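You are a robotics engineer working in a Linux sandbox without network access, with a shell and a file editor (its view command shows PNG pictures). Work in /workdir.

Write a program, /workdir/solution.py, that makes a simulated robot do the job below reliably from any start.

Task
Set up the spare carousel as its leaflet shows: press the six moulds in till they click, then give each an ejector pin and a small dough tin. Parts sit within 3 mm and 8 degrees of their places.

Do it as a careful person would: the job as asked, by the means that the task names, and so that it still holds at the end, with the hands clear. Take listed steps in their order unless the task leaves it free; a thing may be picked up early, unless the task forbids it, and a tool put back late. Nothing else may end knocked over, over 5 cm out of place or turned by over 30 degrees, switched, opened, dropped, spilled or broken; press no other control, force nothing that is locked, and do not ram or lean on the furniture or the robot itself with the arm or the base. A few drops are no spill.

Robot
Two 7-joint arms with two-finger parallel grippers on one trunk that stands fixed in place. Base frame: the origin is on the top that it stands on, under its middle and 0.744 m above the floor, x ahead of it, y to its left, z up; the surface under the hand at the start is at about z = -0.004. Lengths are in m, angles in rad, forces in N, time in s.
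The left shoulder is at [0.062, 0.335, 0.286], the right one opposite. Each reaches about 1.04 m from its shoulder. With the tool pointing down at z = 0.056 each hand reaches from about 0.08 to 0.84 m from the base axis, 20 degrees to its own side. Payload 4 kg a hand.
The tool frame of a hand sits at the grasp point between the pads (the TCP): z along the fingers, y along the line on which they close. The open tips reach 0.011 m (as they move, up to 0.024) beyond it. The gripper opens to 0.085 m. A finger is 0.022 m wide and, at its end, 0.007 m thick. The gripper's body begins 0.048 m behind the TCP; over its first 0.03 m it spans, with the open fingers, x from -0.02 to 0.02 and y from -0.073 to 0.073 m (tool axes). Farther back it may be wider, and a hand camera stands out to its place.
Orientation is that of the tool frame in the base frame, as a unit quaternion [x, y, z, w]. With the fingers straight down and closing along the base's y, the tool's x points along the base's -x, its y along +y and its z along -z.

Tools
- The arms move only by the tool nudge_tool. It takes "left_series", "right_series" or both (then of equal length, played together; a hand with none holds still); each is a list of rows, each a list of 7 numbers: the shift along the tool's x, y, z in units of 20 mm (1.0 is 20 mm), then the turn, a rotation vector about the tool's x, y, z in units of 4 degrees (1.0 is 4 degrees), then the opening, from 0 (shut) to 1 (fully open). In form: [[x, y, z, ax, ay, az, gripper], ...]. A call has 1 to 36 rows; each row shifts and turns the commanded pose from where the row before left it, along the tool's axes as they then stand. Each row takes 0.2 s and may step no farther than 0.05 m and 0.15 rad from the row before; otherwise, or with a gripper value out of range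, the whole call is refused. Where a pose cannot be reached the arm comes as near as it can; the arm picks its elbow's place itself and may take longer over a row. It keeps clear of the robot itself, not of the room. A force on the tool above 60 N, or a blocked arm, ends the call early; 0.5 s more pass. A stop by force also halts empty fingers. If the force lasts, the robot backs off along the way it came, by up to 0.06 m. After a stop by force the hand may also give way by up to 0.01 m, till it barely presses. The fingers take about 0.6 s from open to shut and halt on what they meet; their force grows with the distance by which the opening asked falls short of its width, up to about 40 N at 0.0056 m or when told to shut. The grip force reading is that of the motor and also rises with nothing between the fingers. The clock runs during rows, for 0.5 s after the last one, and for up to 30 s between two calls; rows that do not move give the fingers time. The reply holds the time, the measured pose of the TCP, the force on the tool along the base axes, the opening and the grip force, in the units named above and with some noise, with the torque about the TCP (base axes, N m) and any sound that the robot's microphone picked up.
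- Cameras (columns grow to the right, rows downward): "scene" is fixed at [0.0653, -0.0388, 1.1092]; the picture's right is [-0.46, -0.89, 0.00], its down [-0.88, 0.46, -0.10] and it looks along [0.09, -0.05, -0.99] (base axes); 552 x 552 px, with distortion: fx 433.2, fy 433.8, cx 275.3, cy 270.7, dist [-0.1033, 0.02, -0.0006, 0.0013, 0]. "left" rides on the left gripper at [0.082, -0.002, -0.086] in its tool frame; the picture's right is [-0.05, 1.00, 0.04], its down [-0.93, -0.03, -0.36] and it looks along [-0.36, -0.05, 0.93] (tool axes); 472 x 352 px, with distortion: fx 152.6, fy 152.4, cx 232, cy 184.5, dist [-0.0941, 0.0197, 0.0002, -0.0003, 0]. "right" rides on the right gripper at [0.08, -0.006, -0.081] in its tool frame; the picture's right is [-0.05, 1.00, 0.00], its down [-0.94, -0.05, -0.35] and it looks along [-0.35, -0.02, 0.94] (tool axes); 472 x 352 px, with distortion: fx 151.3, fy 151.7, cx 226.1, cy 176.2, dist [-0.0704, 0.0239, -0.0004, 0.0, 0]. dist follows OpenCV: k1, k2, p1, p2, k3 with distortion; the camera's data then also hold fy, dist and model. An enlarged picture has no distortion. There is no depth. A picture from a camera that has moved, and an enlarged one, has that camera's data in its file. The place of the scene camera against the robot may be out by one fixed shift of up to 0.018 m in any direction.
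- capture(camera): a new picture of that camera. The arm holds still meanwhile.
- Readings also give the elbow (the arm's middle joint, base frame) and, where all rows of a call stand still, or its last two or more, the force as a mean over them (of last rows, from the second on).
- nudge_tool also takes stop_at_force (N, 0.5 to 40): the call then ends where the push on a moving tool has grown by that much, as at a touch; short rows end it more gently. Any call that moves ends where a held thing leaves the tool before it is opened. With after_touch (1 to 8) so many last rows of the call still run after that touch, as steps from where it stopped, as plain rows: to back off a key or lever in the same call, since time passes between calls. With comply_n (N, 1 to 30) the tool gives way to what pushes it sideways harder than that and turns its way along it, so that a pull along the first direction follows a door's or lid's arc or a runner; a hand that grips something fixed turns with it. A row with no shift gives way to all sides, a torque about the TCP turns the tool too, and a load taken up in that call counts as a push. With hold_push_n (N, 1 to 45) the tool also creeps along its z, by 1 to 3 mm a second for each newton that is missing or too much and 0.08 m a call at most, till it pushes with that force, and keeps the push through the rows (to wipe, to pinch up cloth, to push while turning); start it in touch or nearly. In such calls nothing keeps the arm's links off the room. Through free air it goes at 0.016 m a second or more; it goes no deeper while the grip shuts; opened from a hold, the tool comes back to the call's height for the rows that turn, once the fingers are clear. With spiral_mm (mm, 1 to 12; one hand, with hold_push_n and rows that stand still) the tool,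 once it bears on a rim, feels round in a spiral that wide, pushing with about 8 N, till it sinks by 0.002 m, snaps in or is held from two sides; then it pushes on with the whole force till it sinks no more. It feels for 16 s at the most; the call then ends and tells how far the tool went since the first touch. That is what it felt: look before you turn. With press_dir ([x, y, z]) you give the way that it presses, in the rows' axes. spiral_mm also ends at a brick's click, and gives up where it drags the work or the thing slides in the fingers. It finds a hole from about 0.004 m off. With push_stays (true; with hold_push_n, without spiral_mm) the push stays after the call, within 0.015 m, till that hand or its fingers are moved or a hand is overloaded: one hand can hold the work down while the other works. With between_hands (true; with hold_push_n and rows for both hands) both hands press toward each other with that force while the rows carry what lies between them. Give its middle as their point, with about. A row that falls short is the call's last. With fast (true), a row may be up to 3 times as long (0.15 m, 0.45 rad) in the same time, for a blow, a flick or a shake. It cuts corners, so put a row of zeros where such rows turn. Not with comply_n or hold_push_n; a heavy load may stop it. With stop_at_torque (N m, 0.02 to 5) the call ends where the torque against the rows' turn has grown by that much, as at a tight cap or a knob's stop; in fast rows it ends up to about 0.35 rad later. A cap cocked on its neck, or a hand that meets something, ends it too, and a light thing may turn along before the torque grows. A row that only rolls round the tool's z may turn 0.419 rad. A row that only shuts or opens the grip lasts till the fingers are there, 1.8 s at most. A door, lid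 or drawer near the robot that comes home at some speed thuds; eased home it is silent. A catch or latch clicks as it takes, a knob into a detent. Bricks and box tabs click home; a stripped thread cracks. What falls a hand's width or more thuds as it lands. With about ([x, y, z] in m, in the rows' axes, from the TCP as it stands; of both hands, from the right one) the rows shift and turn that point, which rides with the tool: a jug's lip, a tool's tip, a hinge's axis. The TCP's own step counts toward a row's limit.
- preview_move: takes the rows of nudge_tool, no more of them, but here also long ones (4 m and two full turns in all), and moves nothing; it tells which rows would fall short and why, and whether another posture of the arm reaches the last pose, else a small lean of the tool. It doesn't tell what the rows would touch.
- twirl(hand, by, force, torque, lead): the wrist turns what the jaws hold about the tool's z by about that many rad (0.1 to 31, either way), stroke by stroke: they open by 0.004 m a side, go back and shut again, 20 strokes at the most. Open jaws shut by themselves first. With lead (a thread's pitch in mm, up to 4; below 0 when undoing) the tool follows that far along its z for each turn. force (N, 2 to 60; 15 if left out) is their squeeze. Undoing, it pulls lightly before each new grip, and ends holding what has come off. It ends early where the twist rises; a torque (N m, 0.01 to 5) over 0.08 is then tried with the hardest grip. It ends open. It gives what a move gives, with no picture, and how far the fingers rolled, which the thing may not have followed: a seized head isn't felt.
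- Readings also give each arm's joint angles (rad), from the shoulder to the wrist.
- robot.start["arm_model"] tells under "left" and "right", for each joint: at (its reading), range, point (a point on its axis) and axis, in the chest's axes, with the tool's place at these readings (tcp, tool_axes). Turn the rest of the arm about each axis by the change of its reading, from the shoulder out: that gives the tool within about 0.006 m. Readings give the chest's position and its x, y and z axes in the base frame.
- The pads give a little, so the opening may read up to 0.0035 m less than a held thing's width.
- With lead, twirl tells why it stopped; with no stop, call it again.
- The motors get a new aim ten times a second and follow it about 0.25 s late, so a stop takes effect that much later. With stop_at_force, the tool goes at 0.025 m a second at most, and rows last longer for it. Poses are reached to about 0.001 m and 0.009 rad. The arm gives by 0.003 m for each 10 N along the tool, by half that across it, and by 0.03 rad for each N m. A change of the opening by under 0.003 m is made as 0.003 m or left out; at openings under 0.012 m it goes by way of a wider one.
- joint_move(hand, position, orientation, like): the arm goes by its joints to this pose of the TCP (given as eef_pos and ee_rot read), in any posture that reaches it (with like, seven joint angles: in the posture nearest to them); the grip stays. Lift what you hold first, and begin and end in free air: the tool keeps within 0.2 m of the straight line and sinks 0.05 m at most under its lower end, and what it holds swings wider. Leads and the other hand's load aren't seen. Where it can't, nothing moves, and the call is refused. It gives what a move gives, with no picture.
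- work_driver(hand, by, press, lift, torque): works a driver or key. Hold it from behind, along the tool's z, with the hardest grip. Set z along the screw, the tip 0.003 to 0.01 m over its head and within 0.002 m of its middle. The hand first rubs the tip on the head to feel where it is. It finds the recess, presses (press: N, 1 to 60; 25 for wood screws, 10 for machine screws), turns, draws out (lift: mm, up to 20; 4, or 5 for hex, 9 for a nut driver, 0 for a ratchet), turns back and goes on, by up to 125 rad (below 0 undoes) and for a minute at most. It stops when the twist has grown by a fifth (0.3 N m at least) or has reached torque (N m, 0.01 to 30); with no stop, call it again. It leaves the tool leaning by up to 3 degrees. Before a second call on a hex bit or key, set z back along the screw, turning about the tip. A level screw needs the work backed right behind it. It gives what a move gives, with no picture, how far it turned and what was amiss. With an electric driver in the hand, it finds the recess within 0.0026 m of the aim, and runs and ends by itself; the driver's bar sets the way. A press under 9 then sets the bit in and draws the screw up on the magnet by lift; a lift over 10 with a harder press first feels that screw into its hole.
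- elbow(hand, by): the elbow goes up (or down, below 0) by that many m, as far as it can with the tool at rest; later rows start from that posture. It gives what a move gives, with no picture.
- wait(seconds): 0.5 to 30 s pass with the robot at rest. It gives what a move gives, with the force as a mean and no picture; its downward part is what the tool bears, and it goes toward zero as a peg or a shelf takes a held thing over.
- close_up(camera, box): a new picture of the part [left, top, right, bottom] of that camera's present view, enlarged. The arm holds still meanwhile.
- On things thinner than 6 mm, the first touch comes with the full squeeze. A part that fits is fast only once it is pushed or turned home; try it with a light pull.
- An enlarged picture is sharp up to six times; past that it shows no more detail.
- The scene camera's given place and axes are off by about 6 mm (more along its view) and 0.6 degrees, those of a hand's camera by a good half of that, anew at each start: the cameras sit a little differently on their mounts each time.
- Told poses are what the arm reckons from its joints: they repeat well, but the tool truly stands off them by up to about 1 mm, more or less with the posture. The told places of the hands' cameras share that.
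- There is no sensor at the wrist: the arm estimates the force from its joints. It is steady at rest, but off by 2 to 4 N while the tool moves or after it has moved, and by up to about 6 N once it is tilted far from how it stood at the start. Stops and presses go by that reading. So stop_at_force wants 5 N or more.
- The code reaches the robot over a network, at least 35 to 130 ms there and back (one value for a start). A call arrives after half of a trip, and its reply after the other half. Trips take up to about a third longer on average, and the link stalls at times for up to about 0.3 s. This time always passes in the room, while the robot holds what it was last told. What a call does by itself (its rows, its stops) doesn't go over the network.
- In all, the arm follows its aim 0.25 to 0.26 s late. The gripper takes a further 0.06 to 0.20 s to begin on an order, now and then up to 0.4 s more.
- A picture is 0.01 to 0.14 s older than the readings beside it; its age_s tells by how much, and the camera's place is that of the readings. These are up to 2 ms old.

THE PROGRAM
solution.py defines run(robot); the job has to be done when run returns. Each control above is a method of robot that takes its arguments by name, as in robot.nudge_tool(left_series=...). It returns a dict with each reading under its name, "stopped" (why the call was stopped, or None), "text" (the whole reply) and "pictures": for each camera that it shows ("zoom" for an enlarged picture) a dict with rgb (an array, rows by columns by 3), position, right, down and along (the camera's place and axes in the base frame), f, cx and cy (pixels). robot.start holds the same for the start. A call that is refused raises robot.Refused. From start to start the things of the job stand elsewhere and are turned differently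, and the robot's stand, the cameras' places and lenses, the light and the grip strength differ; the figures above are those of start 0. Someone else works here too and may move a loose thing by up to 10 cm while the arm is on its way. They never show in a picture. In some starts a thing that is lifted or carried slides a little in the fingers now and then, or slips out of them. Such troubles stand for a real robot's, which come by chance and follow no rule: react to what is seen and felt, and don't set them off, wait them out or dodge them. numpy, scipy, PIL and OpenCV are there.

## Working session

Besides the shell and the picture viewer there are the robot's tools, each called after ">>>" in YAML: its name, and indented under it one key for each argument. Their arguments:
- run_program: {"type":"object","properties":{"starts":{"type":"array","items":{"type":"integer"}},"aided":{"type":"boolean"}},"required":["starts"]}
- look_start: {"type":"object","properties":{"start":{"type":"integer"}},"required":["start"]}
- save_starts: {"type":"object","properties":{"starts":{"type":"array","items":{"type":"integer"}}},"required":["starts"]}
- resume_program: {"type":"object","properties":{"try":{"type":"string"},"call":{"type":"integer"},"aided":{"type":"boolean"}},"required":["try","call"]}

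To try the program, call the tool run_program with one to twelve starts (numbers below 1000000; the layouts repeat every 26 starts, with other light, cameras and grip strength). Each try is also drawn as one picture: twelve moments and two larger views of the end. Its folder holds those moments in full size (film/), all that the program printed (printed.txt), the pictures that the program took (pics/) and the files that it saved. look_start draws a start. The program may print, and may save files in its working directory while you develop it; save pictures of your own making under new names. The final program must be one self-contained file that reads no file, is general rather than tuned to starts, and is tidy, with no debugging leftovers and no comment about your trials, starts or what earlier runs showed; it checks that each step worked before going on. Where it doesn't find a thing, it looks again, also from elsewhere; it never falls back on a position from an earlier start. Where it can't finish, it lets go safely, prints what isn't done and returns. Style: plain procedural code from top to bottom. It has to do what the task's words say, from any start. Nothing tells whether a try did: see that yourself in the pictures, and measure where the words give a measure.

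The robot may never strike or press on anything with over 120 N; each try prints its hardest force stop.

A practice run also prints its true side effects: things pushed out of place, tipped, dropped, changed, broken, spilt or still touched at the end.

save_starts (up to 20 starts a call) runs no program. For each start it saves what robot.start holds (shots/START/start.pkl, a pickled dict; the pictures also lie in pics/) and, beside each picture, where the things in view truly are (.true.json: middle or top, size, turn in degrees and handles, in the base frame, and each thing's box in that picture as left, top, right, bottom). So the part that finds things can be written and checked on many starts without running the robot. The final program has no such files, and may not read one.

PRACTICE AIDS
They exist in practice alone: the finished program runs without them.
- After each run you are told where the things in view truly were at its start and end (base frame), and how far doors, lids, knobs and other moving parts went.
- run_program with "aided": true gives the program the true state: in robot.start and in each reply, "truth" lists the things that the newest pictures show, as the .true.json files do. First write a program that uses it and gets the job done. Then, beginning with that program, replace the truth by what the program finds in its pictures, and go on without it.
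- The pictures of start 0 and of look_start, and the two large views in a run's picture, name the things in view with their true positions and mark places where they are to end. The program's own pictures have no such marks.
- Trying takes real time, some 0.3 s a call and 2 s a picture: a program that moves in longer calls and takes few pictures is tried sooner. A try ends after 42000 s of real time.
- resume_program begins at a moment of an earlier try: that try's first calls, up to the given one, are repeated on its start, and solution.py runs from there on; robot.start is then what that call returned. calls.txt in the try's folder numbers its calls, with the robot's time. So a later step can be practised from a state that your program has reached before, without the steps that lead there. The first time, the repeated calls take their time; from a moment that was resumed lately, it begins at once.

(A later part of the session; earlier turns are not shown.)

View /workdir/dev/v/m0.png

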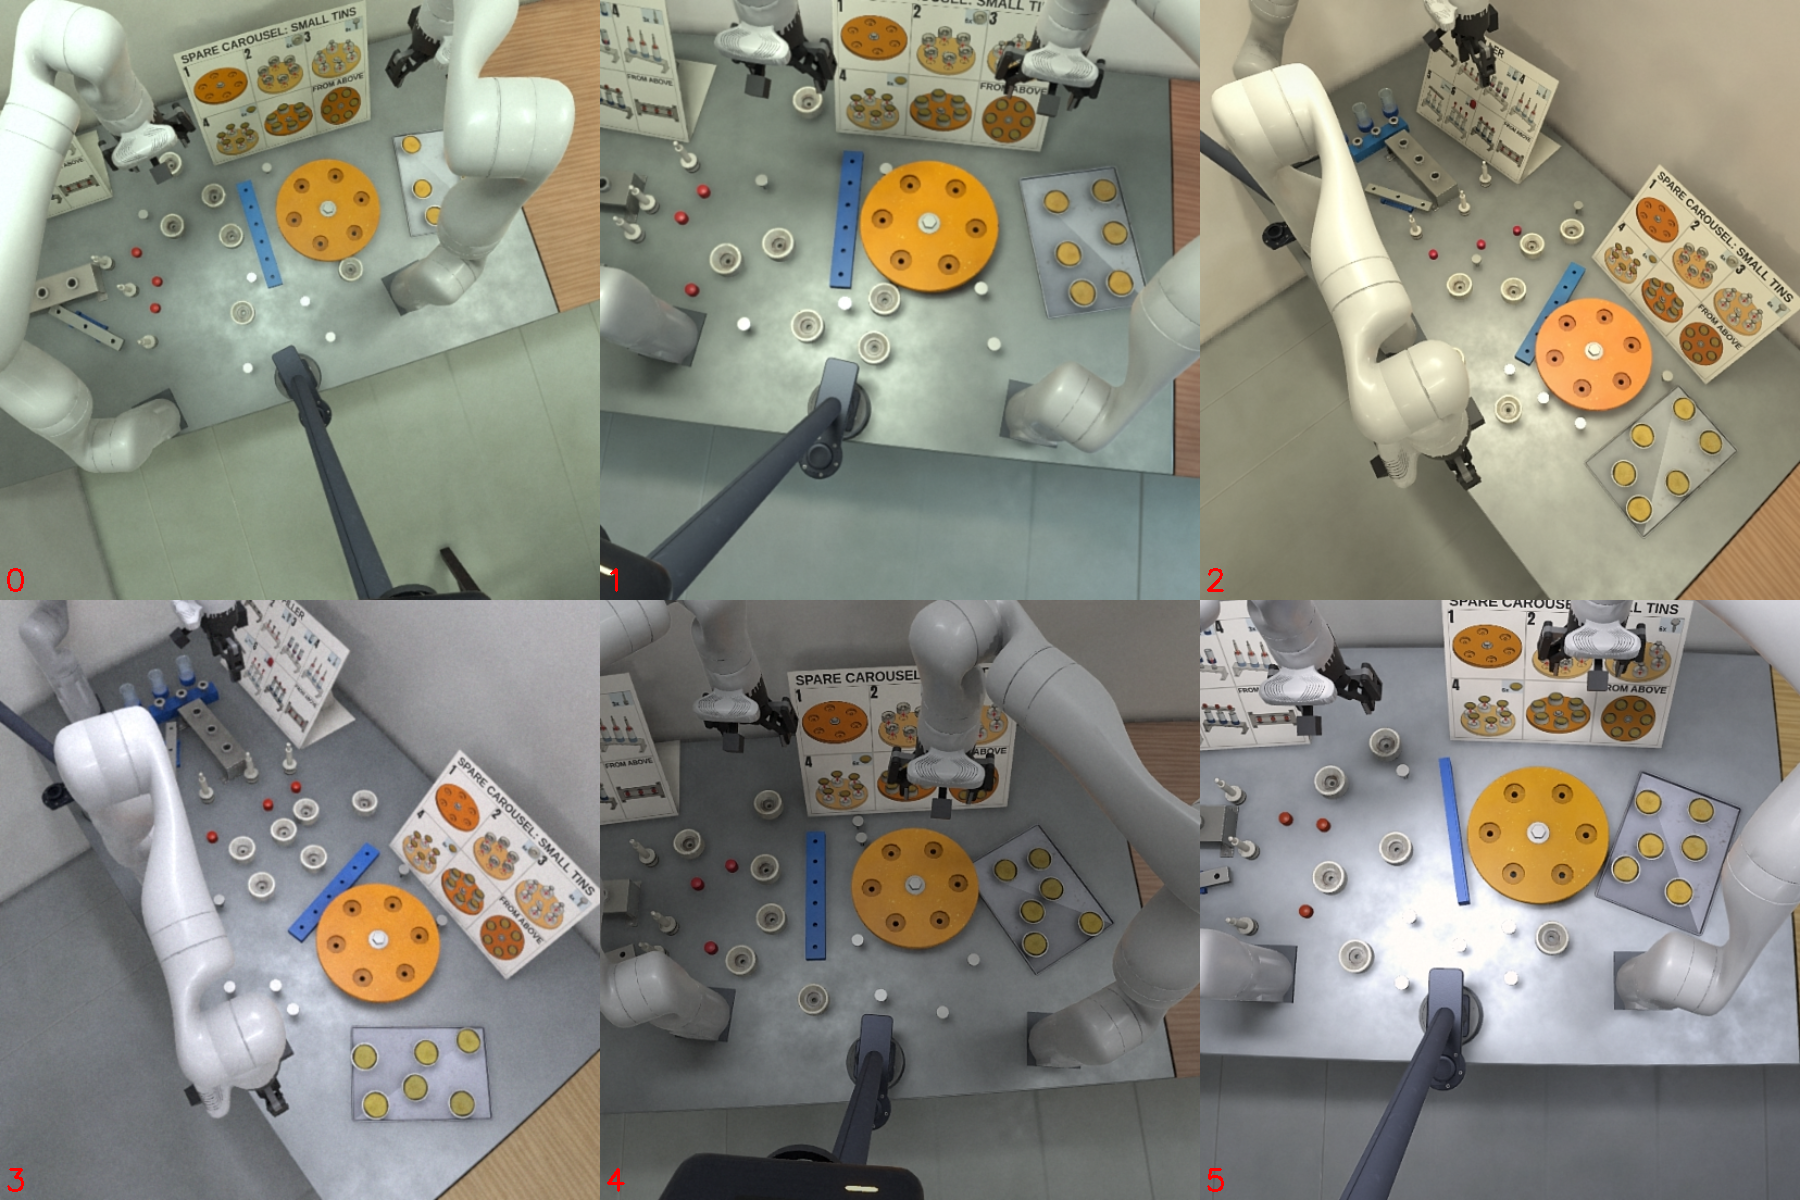

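View /workdir/dev/v/m1.png

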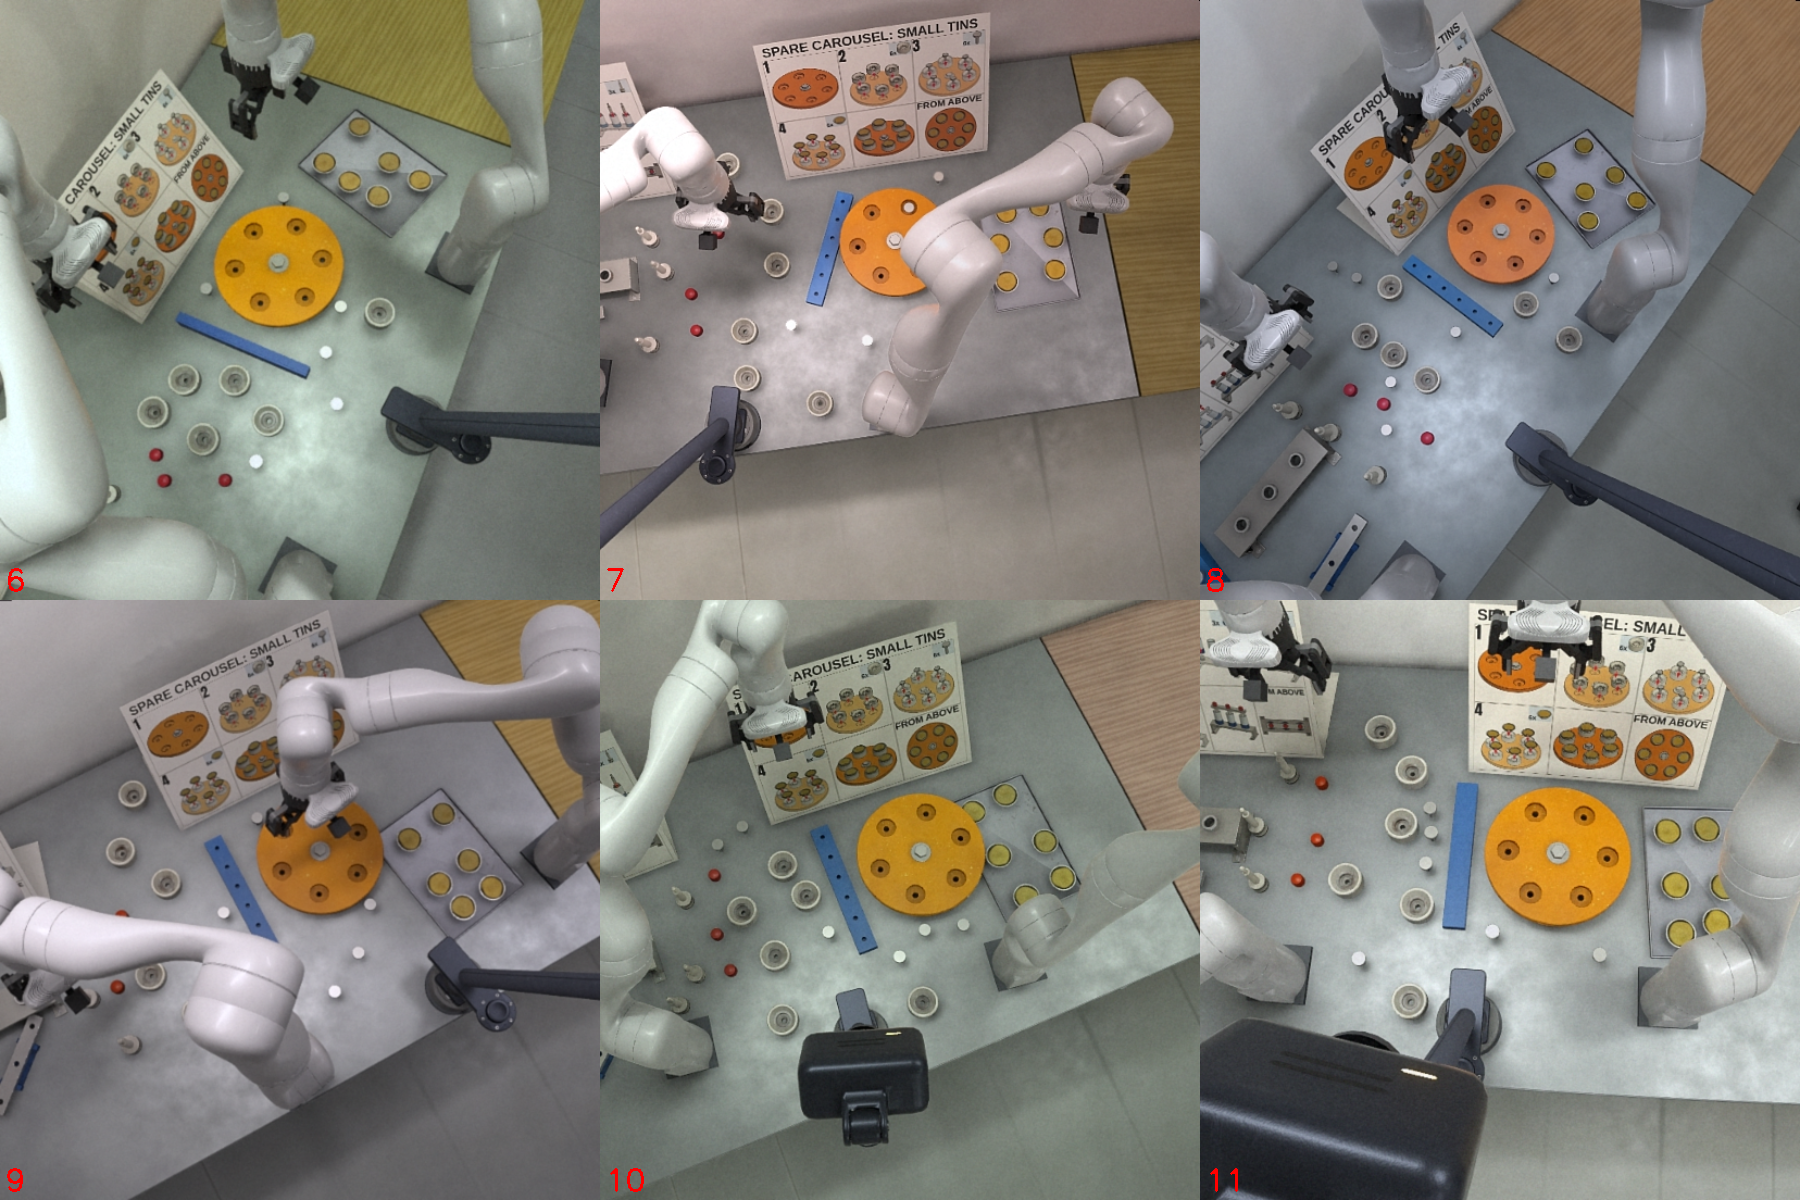

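View /workdir/dev/v/m2.png

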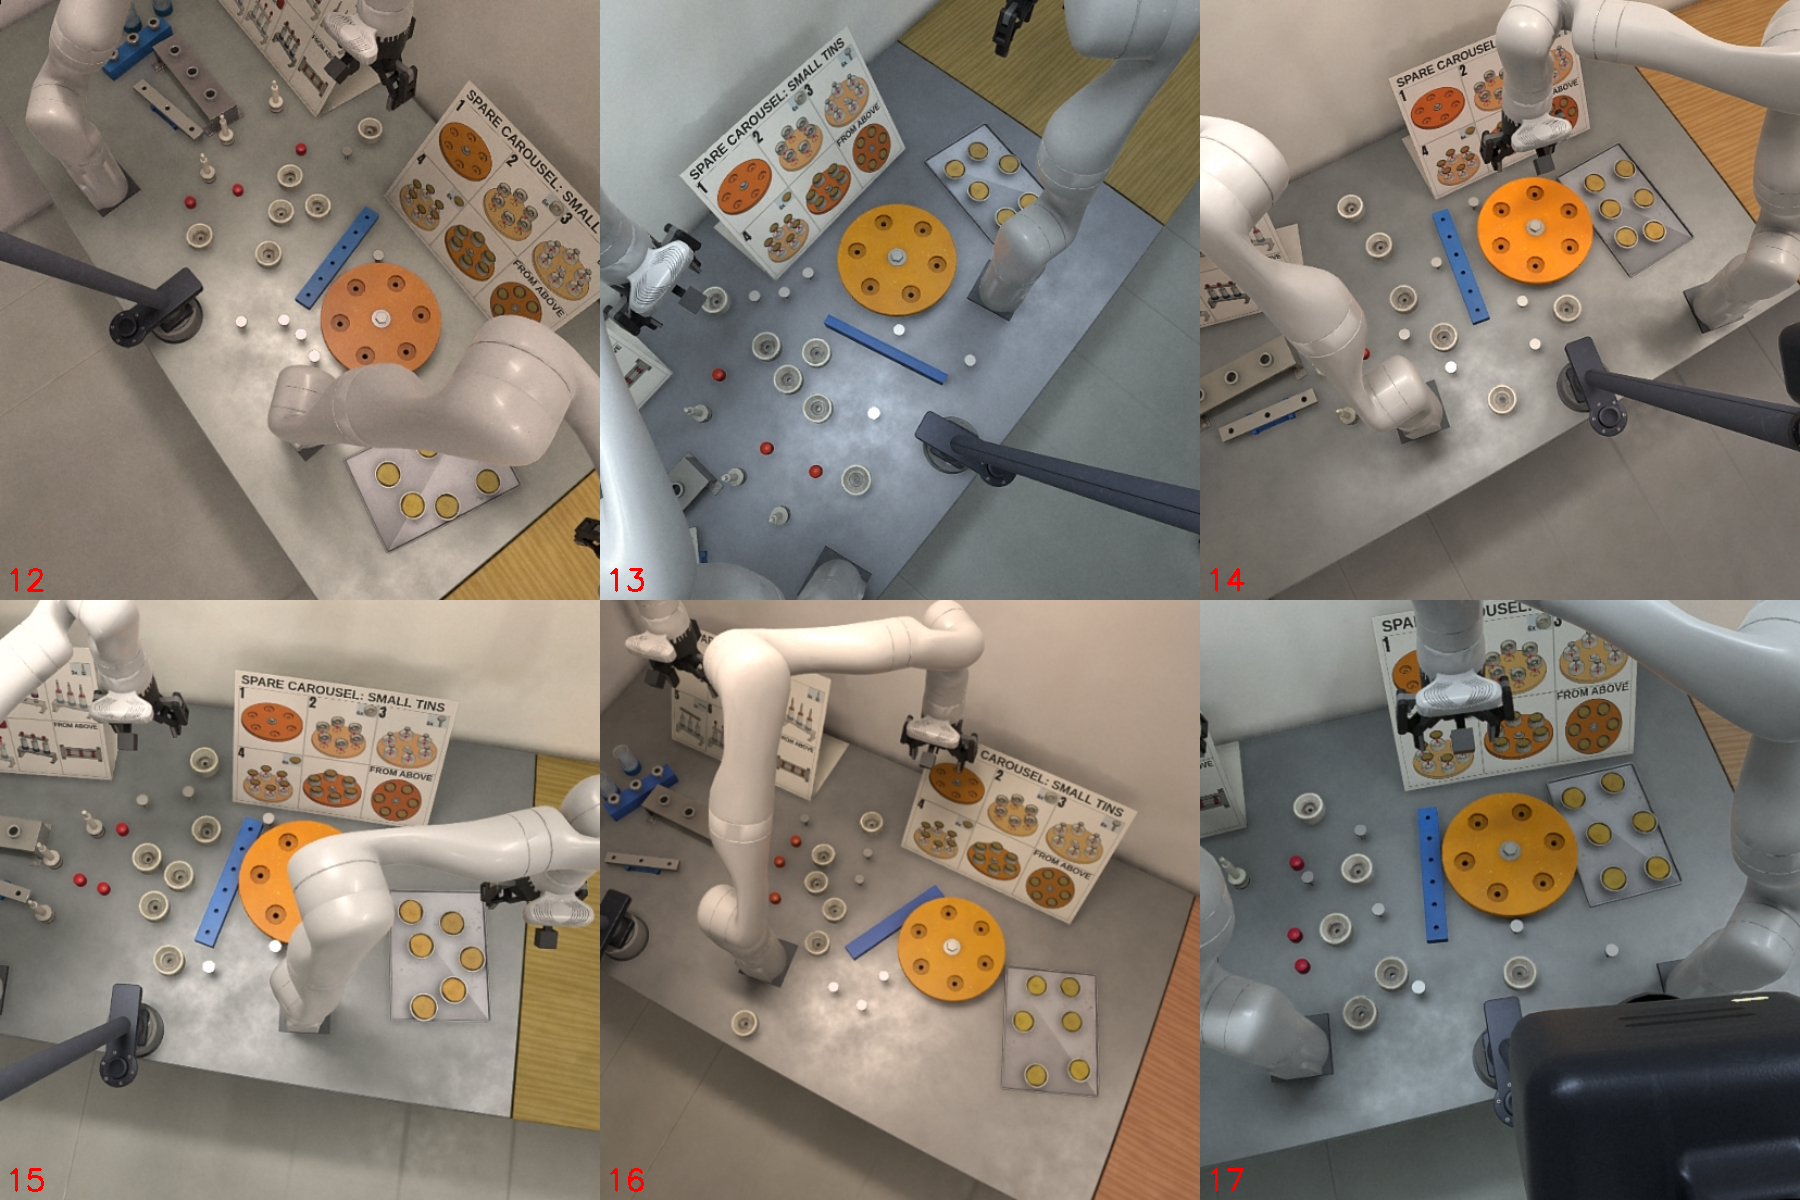

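View /workdir/dev/v/m3.png

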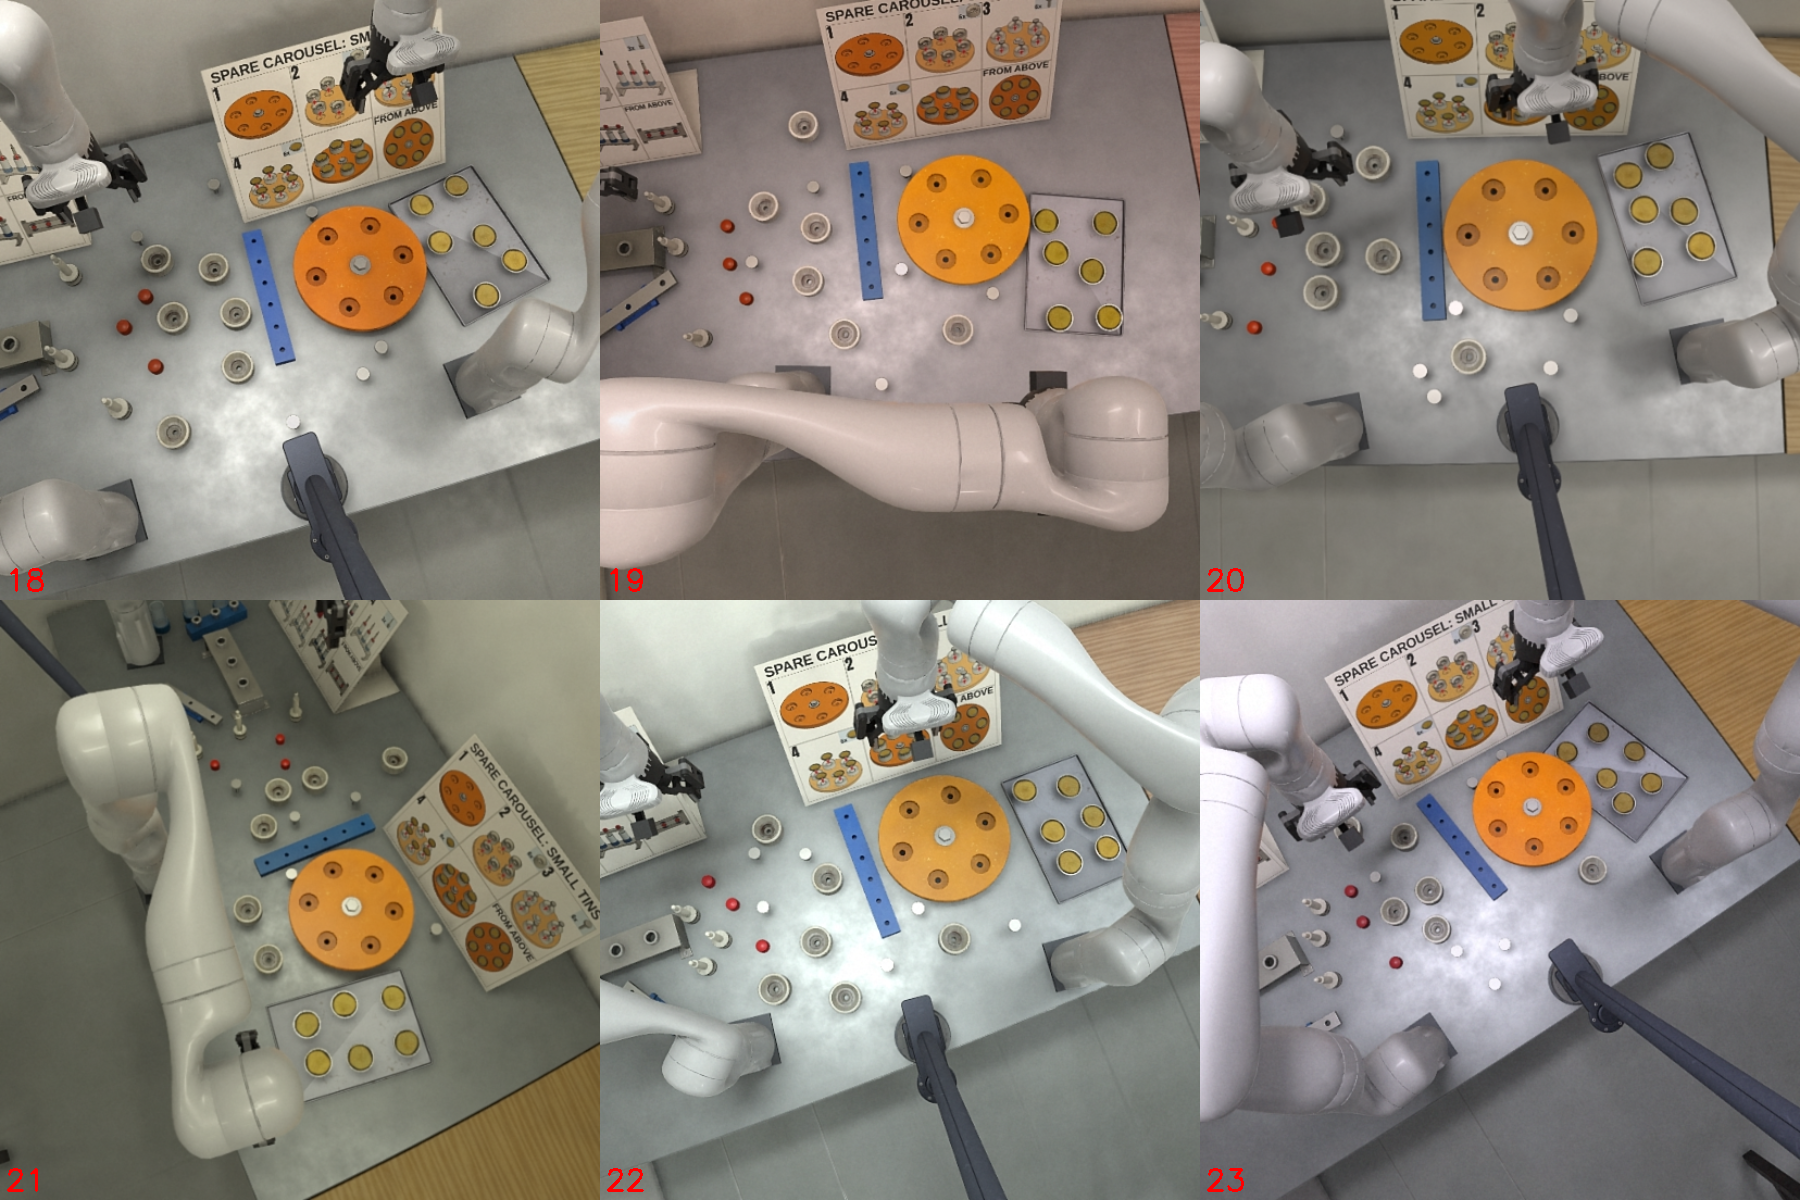

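```bash
cd /workdir; cat > dev/tr.py <<'E'
import json,glob
for i in range(26):
    T={}
    for f in glob.glob(f'shots/{i}/pics/*.true.json'):
        for t in json.load(open(f))['things']:
            T[(t['name'],tuple(t['centre']))]=t
    print('---',i)
    names=sorted(set(k[0] for k in T))
    for n in names:
        L=[t for k,t in T.items() if k[0]==n]
        print(n,len(L),L[0]['size'],set(tuple(t['foot_top_z']) for t in L),set(t['tilt'] for t in L),[tuple(t['centre'][:2]) for t in L])
E
python3 dev/tr.py
```

```text
--- 0
small dough tin 6 [0.052, 0.05, 0.017] {(0.0, 0.016)} {0} [(0.188, -0.467), (0.191, -0.54), (0.26, -0.472), (0.233, -0.594), (0.37, -0.502), (0.305, -0.591)]
small nylon mould 4 [0.054, 0.056, 0.033] {(-0.004, 0.029)} {0} [(0.166, -0.224), (0.191, 0.045), (0.364, -0.012), (0.451, 0.102)]
steel ejector pin 6 [0.023, 0.022, 0.037] {(-0.004, 0.033)} {0} [(0.072, 0.091), (0.472, -0.16), (0.049, -0.109), (0.147, -0.095), (0.253, -0.011), (0.507, 0.152)]
--- 1
small dough tin 6 [0.054, 0.052, 0.017] {(0.0, 0.017)} {0} [(0.295, -0.384), (0.328, -0.45), (0.363, -0.348), (0.423, -0.429), (0.461, -0.311), (0.505, -0.398)]
small nylon mould 4 [0.056, 0.059, 0.034] {(-0.004, 0.03)} {0} [(0.116, -0.036), (0.129, 0.088), (0.206, -0.035), (0.217, 0.267)]
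steel ejector pin 6 [0.024, 0.023, 0.038] {(-0.004, 0.034)} {0} [(0.181, 0.031), (0.38, 0.242), (0.451, 0.018), (0.165, -0.24), (0.259, -0.2), (0.106, 0.197)]
--- 2
small dough tin 6 [0.056, 0.054, 0.018] {(-0.005, 0.012)} {0} [(0.335, -0.857), (0.322, -0.93), (0.415, -0.814), (0.42, -0.93), (0.528, -0.815), (0.533, -0.902)]
small nylon mould 4 [0.058, 0.061, 0.036] {(-0.009, 0.027)} {0} [(0.139, -0.458), (0.243, -0.299), (0.195, -0.618), (0.35, -0.377)]
steel ejector pin 6 [0.025, 0.024, 0.04] {(-0.009, 0.031)} {0} [(0.31, -0.724), (0.271, -0.638), (0.312, -0.261), (0.534, -0.738), (0.618, -0.255), (0.241, -0.545)]
--- 3
small dough tin 6 [0.056, 0.055, 0.018] {(0.002, 0.02)} {0} [(0.25, -0.851), (0.219, -0.942), (0.362, -0.908), (0.305, -0.954), (0.45, -0.934), (0.367, -1.028)]
small nylon mould 4 [0.058, 0.061, 0.036] {(-0.002, 0.034)} {0} [(0.245, -0.416), (0.249, -0.311), (0.382, -0.414), (0.357, -0.315)]
steel ejector pin 6 [0.025, 0.024, 0.04] {(-0.002, 0.038)} {0} [(0.079, -0.593), (0.543, -0.546), (0.163, -0.637), (0.146, -0.405), (0.17, -0.698), (0.547, -0.691)]
--- 4
small dough tin 6 [0.053, 0.052, 0.017] {(0.001, 0.018)} {0} [(0.245, -0.293), (0.297, -0.406), (0.312, -0.288), (0.364, -0.328), (0.397, -0.233), (0.429, -0.304)]
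small nylon mould 4 [0.055, 0.058, 0.034] {(-0.003, 0.031)} {0} [(0.508, 0.272), (0.167, 0.273), (0.256, 0.227), (0.36, 0.255)]
steel ejector pin 6 [0.024, 0.023, 0.038] {(-0.003, 0.035)} {0} [(0.201, -0.171), (0.223, 0.053), (0.439, 0.066), (0.097, -0.117), (0.12, 0.0), (0.476, 0.077)]
--- 5
small dough tin 6 [0.053, 0.052, 0.017] {(-0.002, 0.015)} {0} [(0.26, -0.303), (0.22, -0.398), (0.305, -0.35), (0.302, -0.429), (0.387, -0.348), (0.374, -0.445)]
small nylon mould 4 [0.055, 0.058, 0.034] {(-0.006, 0.028)} {0} [(0.135, -0.171), (0.097, 0.168), (0.291, 0.108), (0.236, 0.225)]
steel ejector pin 6 [0.024, 0.023, 0.038] {(-0.006, 0.031)} {0} [(0.053, 0.083), (0.065, -0.102), (0.167, 0.075), (0.435, 0.101), (0.119, -0.013), (0.151, -0.097)]
--- 6
small dough tin 6 [0.053, 0.052, 0.017] {(-0.003, 0.014)} {0} [(0.27, -0.382), (0.21, -0.458), (0.338, -0.385), (0.286, -0.467), (0.406, -0.4), (0.382, -0.516)]
small nylon mould 4 [0.055, 0.058, 0.034] {(-0.006, 0.028)} {0} [(0.155, -0.155), (0.24, 0.122), (0.331, 0.089), (0.326, 0.208)]
steel ejector pin 6 [0.024, 0.023, 0.038] {(-0.006, 0.031)} {0} [(0.145, 0.038), (0.469, -0.036), (0.208, -0.036), (0.222, 0.195), (0.436, -0.279), (0.225, -0.128)]
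--- 7
small dough tin 6 [0.05, 0.049, 0.016] {(-0.005, 0.011)} {0} [(0.349, -0.55), (0.383, -0.653), (0.431, -0.53), (0.454, -0.646), (0.501, -0.541), (0.521, -0.612)]
small nylon mould 4 [0.052, 0.055, 0.032] {(-0.01, 0.023)} {0} [(0.06, -0.176), (0.099, -0.019), (0.345, -0.057), (0.198, -0.002)]
steel ejector pin 6 [0.022, 0.022, 0.036] {(-0.01, 0.026), (-0.004, 0.031)} {0} [(0.489, -0.328), (0.46, 0.055), (0.567, -0.388), (0.206, -0.383), (0.197, -0.264), (0.217, -0.102)]
--- 8
small dough tin 6 [0.049, 0.048, 0.016] {(0.004, 0.019)} {0} [(0.213, -0.476), (0.154, -0.588), (0.261, -0.533), (0.23, -0.613), (0.364, -0.524), (0.332, -0.634)]
small nylon mould 4 [0.051, 0.054, 0.032] {(0.0, 0.031)} {0} [(0.093, -0.225), (0.272, 0.017), (0.208, -0.232), (0.359, 0.019)]
steel ejector pin 6 [0.022, 0.021, 0.035] {(0.0, 0.035)} {0} [(0.325, 0.065), (0.286, -0.095), (0.586, -0.047), (0.195, -0.312), (0.271, 0.142), (0.527, -0.059)]
--- 9
small dough tin 6 [0.052, 0.051, 0.017] {(-0.004, 0.012)} {0} [(0.102, -0.112), (0.095, -0.183), (0.166, -0.108), (0.165, -0.184), (0.271, -0.122), (0.269, -0.21)]
small nylon mould 4 [0.054, 0.057, 0.033] {(-0.008, 0.025)} {0} [(0.269, 0.306), (0.262, 0.407), (0.69, 0.247), (0.373, 0.433)]
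steel ejector pin 6 [0.023, 0.022, 0.037] {(-0.008, 0.029)} {0} [(0.379, 0.253), (0.49, 0.087), (0.16, 0.105), (0.132, 0.186), (0.217, 0.028), (0.427, -0.094)]
--- 10
small dough tin 6 [0.055, 0.053, 0.018] {(0.0, 0.017)} {0} [(0.181, -0.391), (0.2, -0.475), (0.28, -0.363), (0.284, -0.465), (0.386, -0.34), (0.406, -0.417)]
small nylon mould 4 [0.057, 0.06, 0.035] {(-0.004, 0.031)} {0} [(0.192, 0.125), (0.066, 0.138), (0.297, 0.038), (0.297, 0.169)]
steel ejector pin 6 [0.024, 0.024, 0.039] {(-0.004, 0.035)} {0} [(0.125, -0.11), (0.209, 0.012), (0.155, -0.248), (0.446, 0.188), (0.164, -0.172), (0.472, 0.131)]
--- 11
small dough tin 6 [0.054, 0.052, 0.017] {(-0.005, 0.012)} {0} [(0.175, -0.353), (0.198, -0.418), (0.262, -0.344), (0.265, -0.432), (0.364, -0.332), (0.374, -0.404)]
small nylon mould 4 [0.056, 0.059, 0.034] {(-0.009, 0.025)} {0} [(0.233, 0.233), (0.534, 0.208), (0.03, 0.1), (0.343, 0.146)]
steel ejector pin 6 [0.024, 0.023, 0.038] {(-0.009, 0.029)} {0} [(0.125, -0.21), (0.374, 0.097), (0.154, -0.029), (0.327, 0.091), (0.094, 0.19), (0.269, 0.094)]
--- 12
small dough tin 6 [0.049, 0.048, 0.016] {(0.001, 0.016)} {0} [(0.112, -0.5), (0.108, -0.57), (0.203, -0.511), (0.154, -0.613), (0.259, -0.547), (0.241, -0.632)]
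small nylon mould 4 [0.051, 0.054, 0.032] {(-0.003, 0.028)} {0} [(0.222, -0.025), (0.37, 0.082), (0.302, 0.03), (0.141, 0.098)]
steel ejector pin 6 [0.022, 0.021, 0.035] {(-0.003, 0.032)} {0} [(0.155, -0.154), (0.153, -0.247), (0.091, -0.103), (0.162, -0.198), (0.386, -0.174), (0.501, 0.047)]
--- 13
small dough tin 6 [0.052, 0.051, 0.017] {(-0.002, 0.015)} {0} [(0.123, -0.483), (0.095, -0.543), (0.206, -0.512), (0.178, -0.608), (0.278, -0.534), (0.254, -0.603)]
small nylon mould 4 [0.055, 0.057, 0.034] {(-0.006, 0.028)} {0} [(0.34, 0.05), (0.26, 0.069), (0.32, -0.023), (0.414, 0.016)]
steel ejector pin 6 [0.023, 0.023, 0.037] {(-0.006, 0.031)} {0} [(0.048, -0.16), (0.423, -0.156), (0.442, -0.096), (0.2, -0.144), (0.491, -0.058), (0.16, 0.023)]
--- 14
small dough tin 6 [0.053, 0.051, 0.017] {(-0.003, 0.014)} {0} [(0.268, -0.209), (0.262, -0.276), (0.344, -0.204), (0.344, -0.288), (0.415, -0.196), (0.428, -0.278)]
small nylon mould 4 [0.055, 0.058, 0.034] {(-0.007, 0.027)} {0} [(0.027, 0.167), (0.187, 0.236), (0.158, -0.024), (0.293, 0.289)]
steel ejector pin 6 [0.023, 0.023, 0.038] {(-0.007, 0.031)} {0} [(0.203, 0.06), (0.453, 0.08), (0.217, 0.309), (0.121, 0.241), (0.345, 0.2), (0.109, 0.067)]
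--- 15
small dough tin 6 [0.056, 0.055, 0.018] {(-0.004, 0.014)} {0} [(0.073, -0.566), (0.11, -0.626), (0.197, -0.56), (0.175, -0.663), (0.267, -0.539), (0.247, -0.624)]
small nylon mould 4 [0.059, 0.062, 0.036] {(-0.008, 0.028)} {0} [(0.141, -0.056), (0.251, -0.015), (0.583, -0.088), (0.318, -0.06)]
steel ejector pin 6 [0.025, 0.024, 0.04] {(-0.008, 0.032)} {0} [(0.177, -0.267), (0.151, -0.316), (0.45, -0.237), (0.504, -0.062), (0.481, 0.035), (0.129, -0.139)]
--- 16
small dough tin 6 [0.049, 0.048, 0.016] {(0.0, 0.016)} {0} [(0.009, -0.953), (0.047, -1.037), (0.109, -0.9), (0.141, -0.999), (0.193, -0.908), (0.213, -0.979)]
small nylon mould 4 [0.051, 0.054, 0.032] {(-0.004, 0.028)} {0} [(0.214, -0.435), (0.128, -0.428), (-0.085, -0.349), (0.262, -0.372)]
steel ejector pin 6 [0.022, 0.021, 0.035] {(-0.004, 0.031)} {0} [(0.299, -0.464), (0.368, -0.459), (0.03, -0.567), (0.104, -0.591), (0.405, -0.284), (0.047, -0.498)]
--- 17
small dough tin 6 [0.051, 0.05, 0.016] {(-0.005, 0.012)} {0} [(0.276, -0.24), (0.285, -0.324), (0.368, -0.234), (0.381, -0.323), (0.449, -0.203), (0.472, -0.285)]
small nylon mould 4 [0.053, 0.056, 0.033] {(-0.008, 0.024)} {0} [(0.162, 0.167), (0.103, 0.225), (0.13, -0.044), (0.254, 0.254)]
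steel ejector pin 6 [0.023, 0.022, 0.036] {(-0.008, 0.028)} {0} [(0.129, 0.124), (0.143, -0.202), (0.433, 0.195), (0.209, -0.052), (0.275, 0.177), (0.355, 0.295)]
--- 18
small dough tin 6 [0.05, 0.049, 0.016] {(-0.005, 0.011)} {0} [(0.201, -0.404), (0.245, -0.482), (0.325, -0.368), (0.308, -0.45), (0.407, -0.366), (0.422, -0.446)]
small nylon mould 4 [0.052, 0.055, 0.032] {(-0.009, 0.023)} {0} [(0.229, 0.054), (0.161, 0.189), (0.322, 0.028), (0.352, 0.134)]
steel ejector pin 6 [0.022, 0.022, 0.036] {(-0.009, 0.027)} {0} [(0.108, -0.003), (0.175, -0.186), (0.576, -0.012), (0.142, -0.139), (0.456, -0.164), (0.521, 0.152)]
--- 19
small dough tin 6 [0.051, 0.05, 0.016] {(-0.001, 0.015)} {0} [(0.204, -0.798), (0.206, -0.89), (0.324, -0.795), (0.291, -0.861), (0.385, -0.778), (0.382, -0.889)]
small nylon mould 4 [0.053, 0.056, 0.033] {(-0.006, 0.027)} {0} [(0.182, -0.613), (0.173, -0.41), (0.566, -0.323), (0.367, -0.354)]
steel ejector pin 6 [0.023, 0.022, 0.036] {(-0.006, 0.031)} {0} [(0.29, -0.511), (0.085, -0.478), (0.302, -0.24), (0.473, -0.518), (0.247, -0.675), (0.443, -0.348)]
--- 20
small dough tin 6 [0.057, 0.055, 0.018] {(-0.001, 0.017)} {0} [(0.24, -0.266), (0.25, -0.368), (0.334, -0.282), (0.317, -0.353), (0.401, -0.268), (0.427, -0.333)]
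small nylon mould 4 [0.059, 0.062, 0.036] {(-0.005, 0.032)} {0} [(0.138, 0.077), (0.298, 0.31), (0.34, 0.191), (0.374, 0.294)]
steel ejector pin 6 [0.025, 0.025, 0.04] {(-0.005, 0.036)} {0} [(0.091, -0.058), (0.129, 0.162), (0.172, -0.11), (0.581, 0.233), (0.224, 0.082), (0.082, 0.146)]
--- 21
small dough tin 6 [0.055, 0.054, 0.018] {(0.0, 0.018)} {0} [(0.306, -0.693), (0.314, -0.769), (0.387, -0.669), (0.395, -0.775), (0.487, -0.675), (0.492, -0.766)]
small nylon mould 4 [0.057, 0.06, 0.035] {(-0.004, 0.031)} {0} [(0.294, -0.261), (0.342, -0.176), (0.254, -0.553), (0.431, -0.16)]
steel ejector pin 6 [0.025, 0.024, 0.039] {(-0.004, 0.035)} {0} [(0.25, -0.145), (0.333, -0.384), (0.16, -0.197), (0.605, -0.557), (0.51, -0.227), (0.365, -0.251)]
--- 22
small dough tin 6 [0.057, 0.055, 0.018] {(-0.003, 0.015)} {0} [(0.262, -0.384), (0.273, -0.475), (0.336, -0.371), (0.346, -0.467), (0.438, -0.341), (0.425, -0.437)]
small nylon mould 4 [0.059, 0.062, 0.036] {(-0.007, 0.029)} {0} [(0.227, 0.159), (0.108, 0.127), (0.348, 0.108), (0.167, -0.108)]
steel ejector pin 6 [0.025, 0.025, 0.04] {(-0.007, 0.033)} {0} [(0.162, -0.229), (0.242, -0.053), (0.32, 0.245), (0.149, 0.033), (0.407, 0.14), (0.434, 0.241)]
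--- 23
small dough tin 6 [0.052, 0.051, 0.017] {(-0.002, 0.015)} {0} [(0.238, -0.303), (0.24, -0.382), (0.303, -0.307), (0.318, -0.396), (0.401, -0.273), (0.399, -0.357)]
small nylon mould 4 [0.055, 0.057, 0.034] {(-0.006, 0.027)} {0} [(0.159, -0.159), (0.243, 0.174), (0.318, 0.142), (0.323, 0.224)]
steel ejector pin 6 [0.023, 0.023, 0.037] {(-0.006, 0.031)} {0} [(0.084, 0.14), (0.181, 0.164), (0.137, 0.078), (0.404, 0.217), (0.455, -0.062), (0.47, -0.148)]
--- 24
small dough tin 6 [0.054, 0.052, 0.017] {(0.0, 0.017)} {0} [(0.205, -0.228), (0.23, -0.309), (0.287, -0.228), (0.302, -0.321), (0.387, -0.23), (0.389, -0.326)]
small nylon mould 4 [0.056, 0.059, 0.034] {(-0.004, 0.03)} {0} [(0.144, -0.128), (0.196, 0.25), (0.04, 0.161), (0.432, 0.271)]
steel ejector pin 6 [0.024, 0.023, 0.038] {(-0.004, 0.034)} {0} [(0.272, 0.288), (0.119, 0.071), (0.082, -0.047), (0.18, -0.03), (0.261, 0.171), (0.478, -0.052)]
--- 25
small dough tin 6 [0.053, 0.051, 0.017] {(-0.001, 0.016)} {0} [(0.246, -0.389), (0.231, -0.456), (0.325, -0.431), (0.277, -0.513), (0.412, -0.454), (0.353, -0.543)]
small nylon mould 4 [0.055, 0.058, 0.034] {(-0.005, 0.029)} {0} [(0.039, -0.172), (0.273, 0.139), (0.398, 0.115), (0.11, 0.022)]
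steel ejector pin 6 [0.023, 0.023, 0.038] {(-0.005, 0.033)} {0} [(0.584, 0.066), (0.131, 0.157), (0.468, -0.152), (0.5, 0.055), (0.145, -0.134), (0.447, -0.11)]
```

```bash
cd /workdir; cat > dev/base.py <<'E'
import numpy as np, cv2, pickle
from scipy.spatial.transform import Rotation as Rot
DOWN=np.array([[-1.,0,0],[0,1,0],[0,0,-1]])
def down(yaw=0.,tilt=0.):
    return Rot.from_euler('z',yaw).as_matrix()@DOWN@Rot.from_euler('y',tilt).as_matrix()
def pose(r,h):
    return np.array(r[h+'_eef_pos']),Rot.from_quat(r[h+'_ee_rot']).as_matrix()
def rows_to(p0,R0,p1,R1,g,step=0.04,turn=0.13):
    rv=Rot.from_matrix(R0.T@R1).as_rotvec()
    n=int(max(1,np.ceil(np.linalg.norm(p1-p0)/step),np.ceil(np.linalg.norm(rv)/turn)))
    out=[];R=R0
    for i in range(n):
        d=R.T@(p1-p0)/n
        out.append([*(d/0.02),*(np.degrees(rv/n)/4),g]);R=R@Rot.from_rotvec(rv/n).as_matrix()
    return [[float(x) for x in r] for r in out]
S={}
def go(robot,h,p,R,g=1.,step=0.04,**kw):
    p0,R0=pose(S['r'],h)
    rows=rows_to(p0,R0,np.array(p,float),R,g,step)
    for i in range(0,len(rows),36):
        S['r']=robot.nudge_tool(**{h+'_series':rows[i:i+36]},**kw)
    p1,R1=pose(S['r'],h)
    print('go',h,np.round(p,4),'err mm',np.round((p1-p)*1000,2),np.round(np.degrees(Rot.from_matrix(R.T@R1).as_rotvec()),2),S['r']['stopped'],'t',S['r']['t'],'F',S['r'][h+'_wrist_force'],'op',S['r'][h+'_opening'],S['r'][h+'_grasp_force'],list(S['r'].get('pictures',{})))
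    return S['r']
E
cat dev/base.py > solution.py; cat >> solution.py <<'E'
def run(robot):
    S['r']=robot.start
    print([m for m in dir(robot) if not m.startswith('_')])
    r=robot.close_up(camera='scene',box=[155,0,345,155]); print(r['text']); print({k:v for k,v in r['pictures']['zoom'].items() if k!='rgb'},r['pictures']['zoom']['rgb'].shape, list(r))
    print(r.get('truth'))
    r=robot.close_up(camera='scene',box=[220,20,340,90])
    r=go(robot,'right',[0.40,-0.25,0.2],down()); print(r['text'])
    r=robot.capture(camera='right'); print(r['text']); print(r.get('truth'))
    r=robot.close_up(camera='right',box=[150,40,310,200]); print({k:v for k,v in r['pictures']['zoom'].items() if k!='rgb'},r['pictures']['zoom']['rgb'].shape); print(r.get('truth'))
    r=go(robot,'left',[0.36,0.02,0.09],down())
    r=robot.capture(camera='left'); print(r.get('truth'))
    r=robot.close_up(camera='left',box=[140,50,310,220]); print(r.get('truth'))
    r=go(robot,'right',[0.36,-0.47,0.07],down())
    r=robot.capture(camera='right'); print(r.get('truth'))
    r=robot.close_up(camera='right',box=[140,50,310,220]); print(r.get('truth'))
    r=robot.close_up(camera='right',box=[300,50,470,220]); print(r.get('truth'))
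    r=robot.preview_move(right_series=[[0,0,-5,0,0,0,1],[0,30,0,0,0,0,1],[20,0,0,0,0,0,1]]); print(r)
E
```

```text
(no output)
```

>>> run_program:
  starts: [0]
  aided: true

```text
start 0: the program ran to its end; ended at 8 s after 13 calls; force stops 0; side effects: none; picture: runs/003_start0/film.png
truly, at the start (base frame, m): steel ejector pin middle [0.072, 0.091, 0.014], turned -92.0 degrees; small dough tin middle [0.188, -0.467, 0.008], turned 22.0 degrees; steel ejector pin middle [0.472, -0.16, 0.014], turned 128.0 degrees; small dough tin middle [0.191, -0.54, 0.008], turned 1.0 degrees; steel ejector pin middle [0.049, -0.109, 0.014], turned 3.0 degrees; small dough tin middle [0.26, -0.472, 0.008], turned 121.0 degrees; steel ejector pin middle [0.147, -0.095, 0.014], turned -144.0 degrees; small dough tin middle [0.233, -0.594, 0.008], turned 75.0 degrees; steel ejector pin middle [0.253, -0.011, 0.014], turned 170.0 degrees; small dough tin middle [0.37, -0.502, 0.008], turned -14.0 degrees; steel ejector pin middle [0.507, 0.152, 0.014], turned 154.0 degrees; small dough tin middle [0.305, -0.591, 0.008], turned -2.0 degrees; small nylon mould middle [0.166, -0.224, 0.012], turned 70.0 degrees; small nylon mould middle [0.191, 0.045, 0.012], turned 6.0 degrees; small nylon mould middle [0.364, -0.012, 0.012], turned -133.0 degrees; small nylon mould middle [0.451, 0.102, 0.012], turned -175.0 degrees
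truly, at the end (base frame, m): steel ejector pin middle [0.072, 0.091, 0.014], turned -92.0 degrees; small dough tin middle [0.188, -0.467, 0.008], turned 22.0 degrees; steel ejector pin middle [0.472, -0.16, 0.014], turned 128.0 degrees; small dough tin middle [0.191, -0.54, 0.008], turned 1.0 degrees; steel ejector pin middle [0.049, -0.109, 0.014], turned 3.0 degrees; small dough tin middle [0.26, -0.472, 0.008], turned 121.0 degrees; steel ejector pin middle [0.147, -0.095, 0.014], turned -144.0 degrees; small dough tin middle [0.233, -0.594, 0.008], turned 75.0 degrees; steel ejector pin middle [0.253, -0.011, 0.014], turned 170.0 degrees; small dough tin middle [0.37, -0.502, 0.008], turned -14.0 degrees; small dough tin middle [0.305, -0.591, 0.008], turned -2.0 degrees; small nylon mould middle [0.166, -0.224, 0.012], turned 70.0 degrees; small nylon mould middle [0.191, 0.045, 0.012], turned 6.0 degrees; small nylon mould middle [0.364, -0.012, 0.012], turned -133.0 degrees; small nylon mould middle [0.451, 0.102, 0.012], turned -175.0 degrees; small nylon mould middle [0.471, -0.018, 0.012], turned -93.0 degrees
ther arm; short by 0.192 m and 0.0 rad; another posture of the arm reaches the last pose)', 'truth': [{'name': 'steel ejector pin', 'centre': [0.072, 0.091, 0.014], 'size': [0.023, 0.022, 0.037], 'yaw': -92.0, 'tilt': 0, 'foot_top_z': [-0.004, 0.033]}, {'name': 'small dough tin', 'centre': [0.188, -0.467, 0.008], 'size': [0.052, 0.05, 0.017], 'yaw': 22.0, 'tilt': 0, 'foot_top_z': [0.0, 0.016]}, {'name': 'steel ejector pin', 'centre': [0.472, -0.16, 0.014], 'size': [0.023, 0.022, 0.037], 'yaw': 128.0, 'tilt': 0, 'foot_top_z': [-0.004, 0.033]}, {'name': 'small dough tin', 'centre': [0.191, -0.54, 0.008], 'size': [0.052, 0.05, 0.017], 'yaw': 1.0, 'tilt':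 0, 'foot_top_z': [0.0, 0.016]}, {'name': 'steel ejector pin', 'centre': [0.049, -0.109, 0.014], 'size': [0.023, 0.022, 0.037], 'yaw': 3.0, 'tilt': 0, 'foot_top_z': [-0.004, 0.033]}, {'name': 'small dough tin', 'centre': [0.26, -0.472, 0.008], 'size': [0.052, 0.05, 0.017], 'yaw': 121.0, 'tilt': 0, 'foot_top_z': [0.0, 0.016]}, {'name': 'steel ejector pin', 'centre': [0.147, -0.095, 0.014], 'size': [0.023, 0.022, 0.037], 'yaw': -144.0, 'tilt': 0, 'foot_top_z': [-0.004, 0.033]}, {'name': 'small dough tin', 'centre': [0.233, -0.594, 0.008], 'size': [0.052, 0.05, 0.017], 'yaw': 75.0, 'tilt': 0, 'foot_top_z': [0.0, 0.016]}, {'name': 'steel ejector pin', 'centre': [0.253, -0.011, 0.014], 'size': [0.023, 0.022, 0.037], 'yaw': 170.0, 'tilt': 0, 'foot_top_z': [-0.004, 0.033]}, {'name': 'small dough tin', 'centre': [0.37, -0.502, 0.008], 'size': [0.052, 0.05, 0.017], 'yaw': -14.0, 'tilt': 0, 'foot_top_z': [0.0, 0.016]}, {'name': 'steel ejector pin', 'centre': [0.507, 0.152, 0.014], 'size': [0.023, 0.022, 0.037], 'yaw': 154.0, 'tilt': 0, 'foot_top_z': [-0.004, 0.033]}, {'name': 'small dough tin', 'centre': [0.305, -0.591, 0.008], 'size': [0.052, 0.05, 0.017], 'yaw': -2.0, 'tilt': 0, 'foot_top_z': [0.0, 0.016]}, {'name': 'small nylon mould', 'centre': [0.166, -0.224, 0.012], 'size': [0.054, 0.056, 0.033], 'yaw': 70.0, 'tilt': 0, 'foot_top_z': [-0.004, 0.029]}, {'name': 'small nylon mould', 'centre': [0.191, 0.045, 0.012], 'size': [0.054, 0.056, 0.033], 'yaw': 6.0, 'tilt': 0, 'foot_top_z': [-0.004, 0.029]}, {'name': 'small nylon mould', 'centre': [0.364, -0.012, 0.012], 'size': [0.054, 0.056, 0.033], 'yaw': -133.0, 'tilt': 0, 'foot_top_z': [-0.004, 0.029]}, {'name': 'small nylon mould', 'centre': [0.451, 0.102, 0.012], 'size': [0.054, 0.056, 0.033], 'yaw': -175.0, 'tilt': 0, 'foot_top_z':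 [-0.004, 0.029]}], 'pictures': {}}
```

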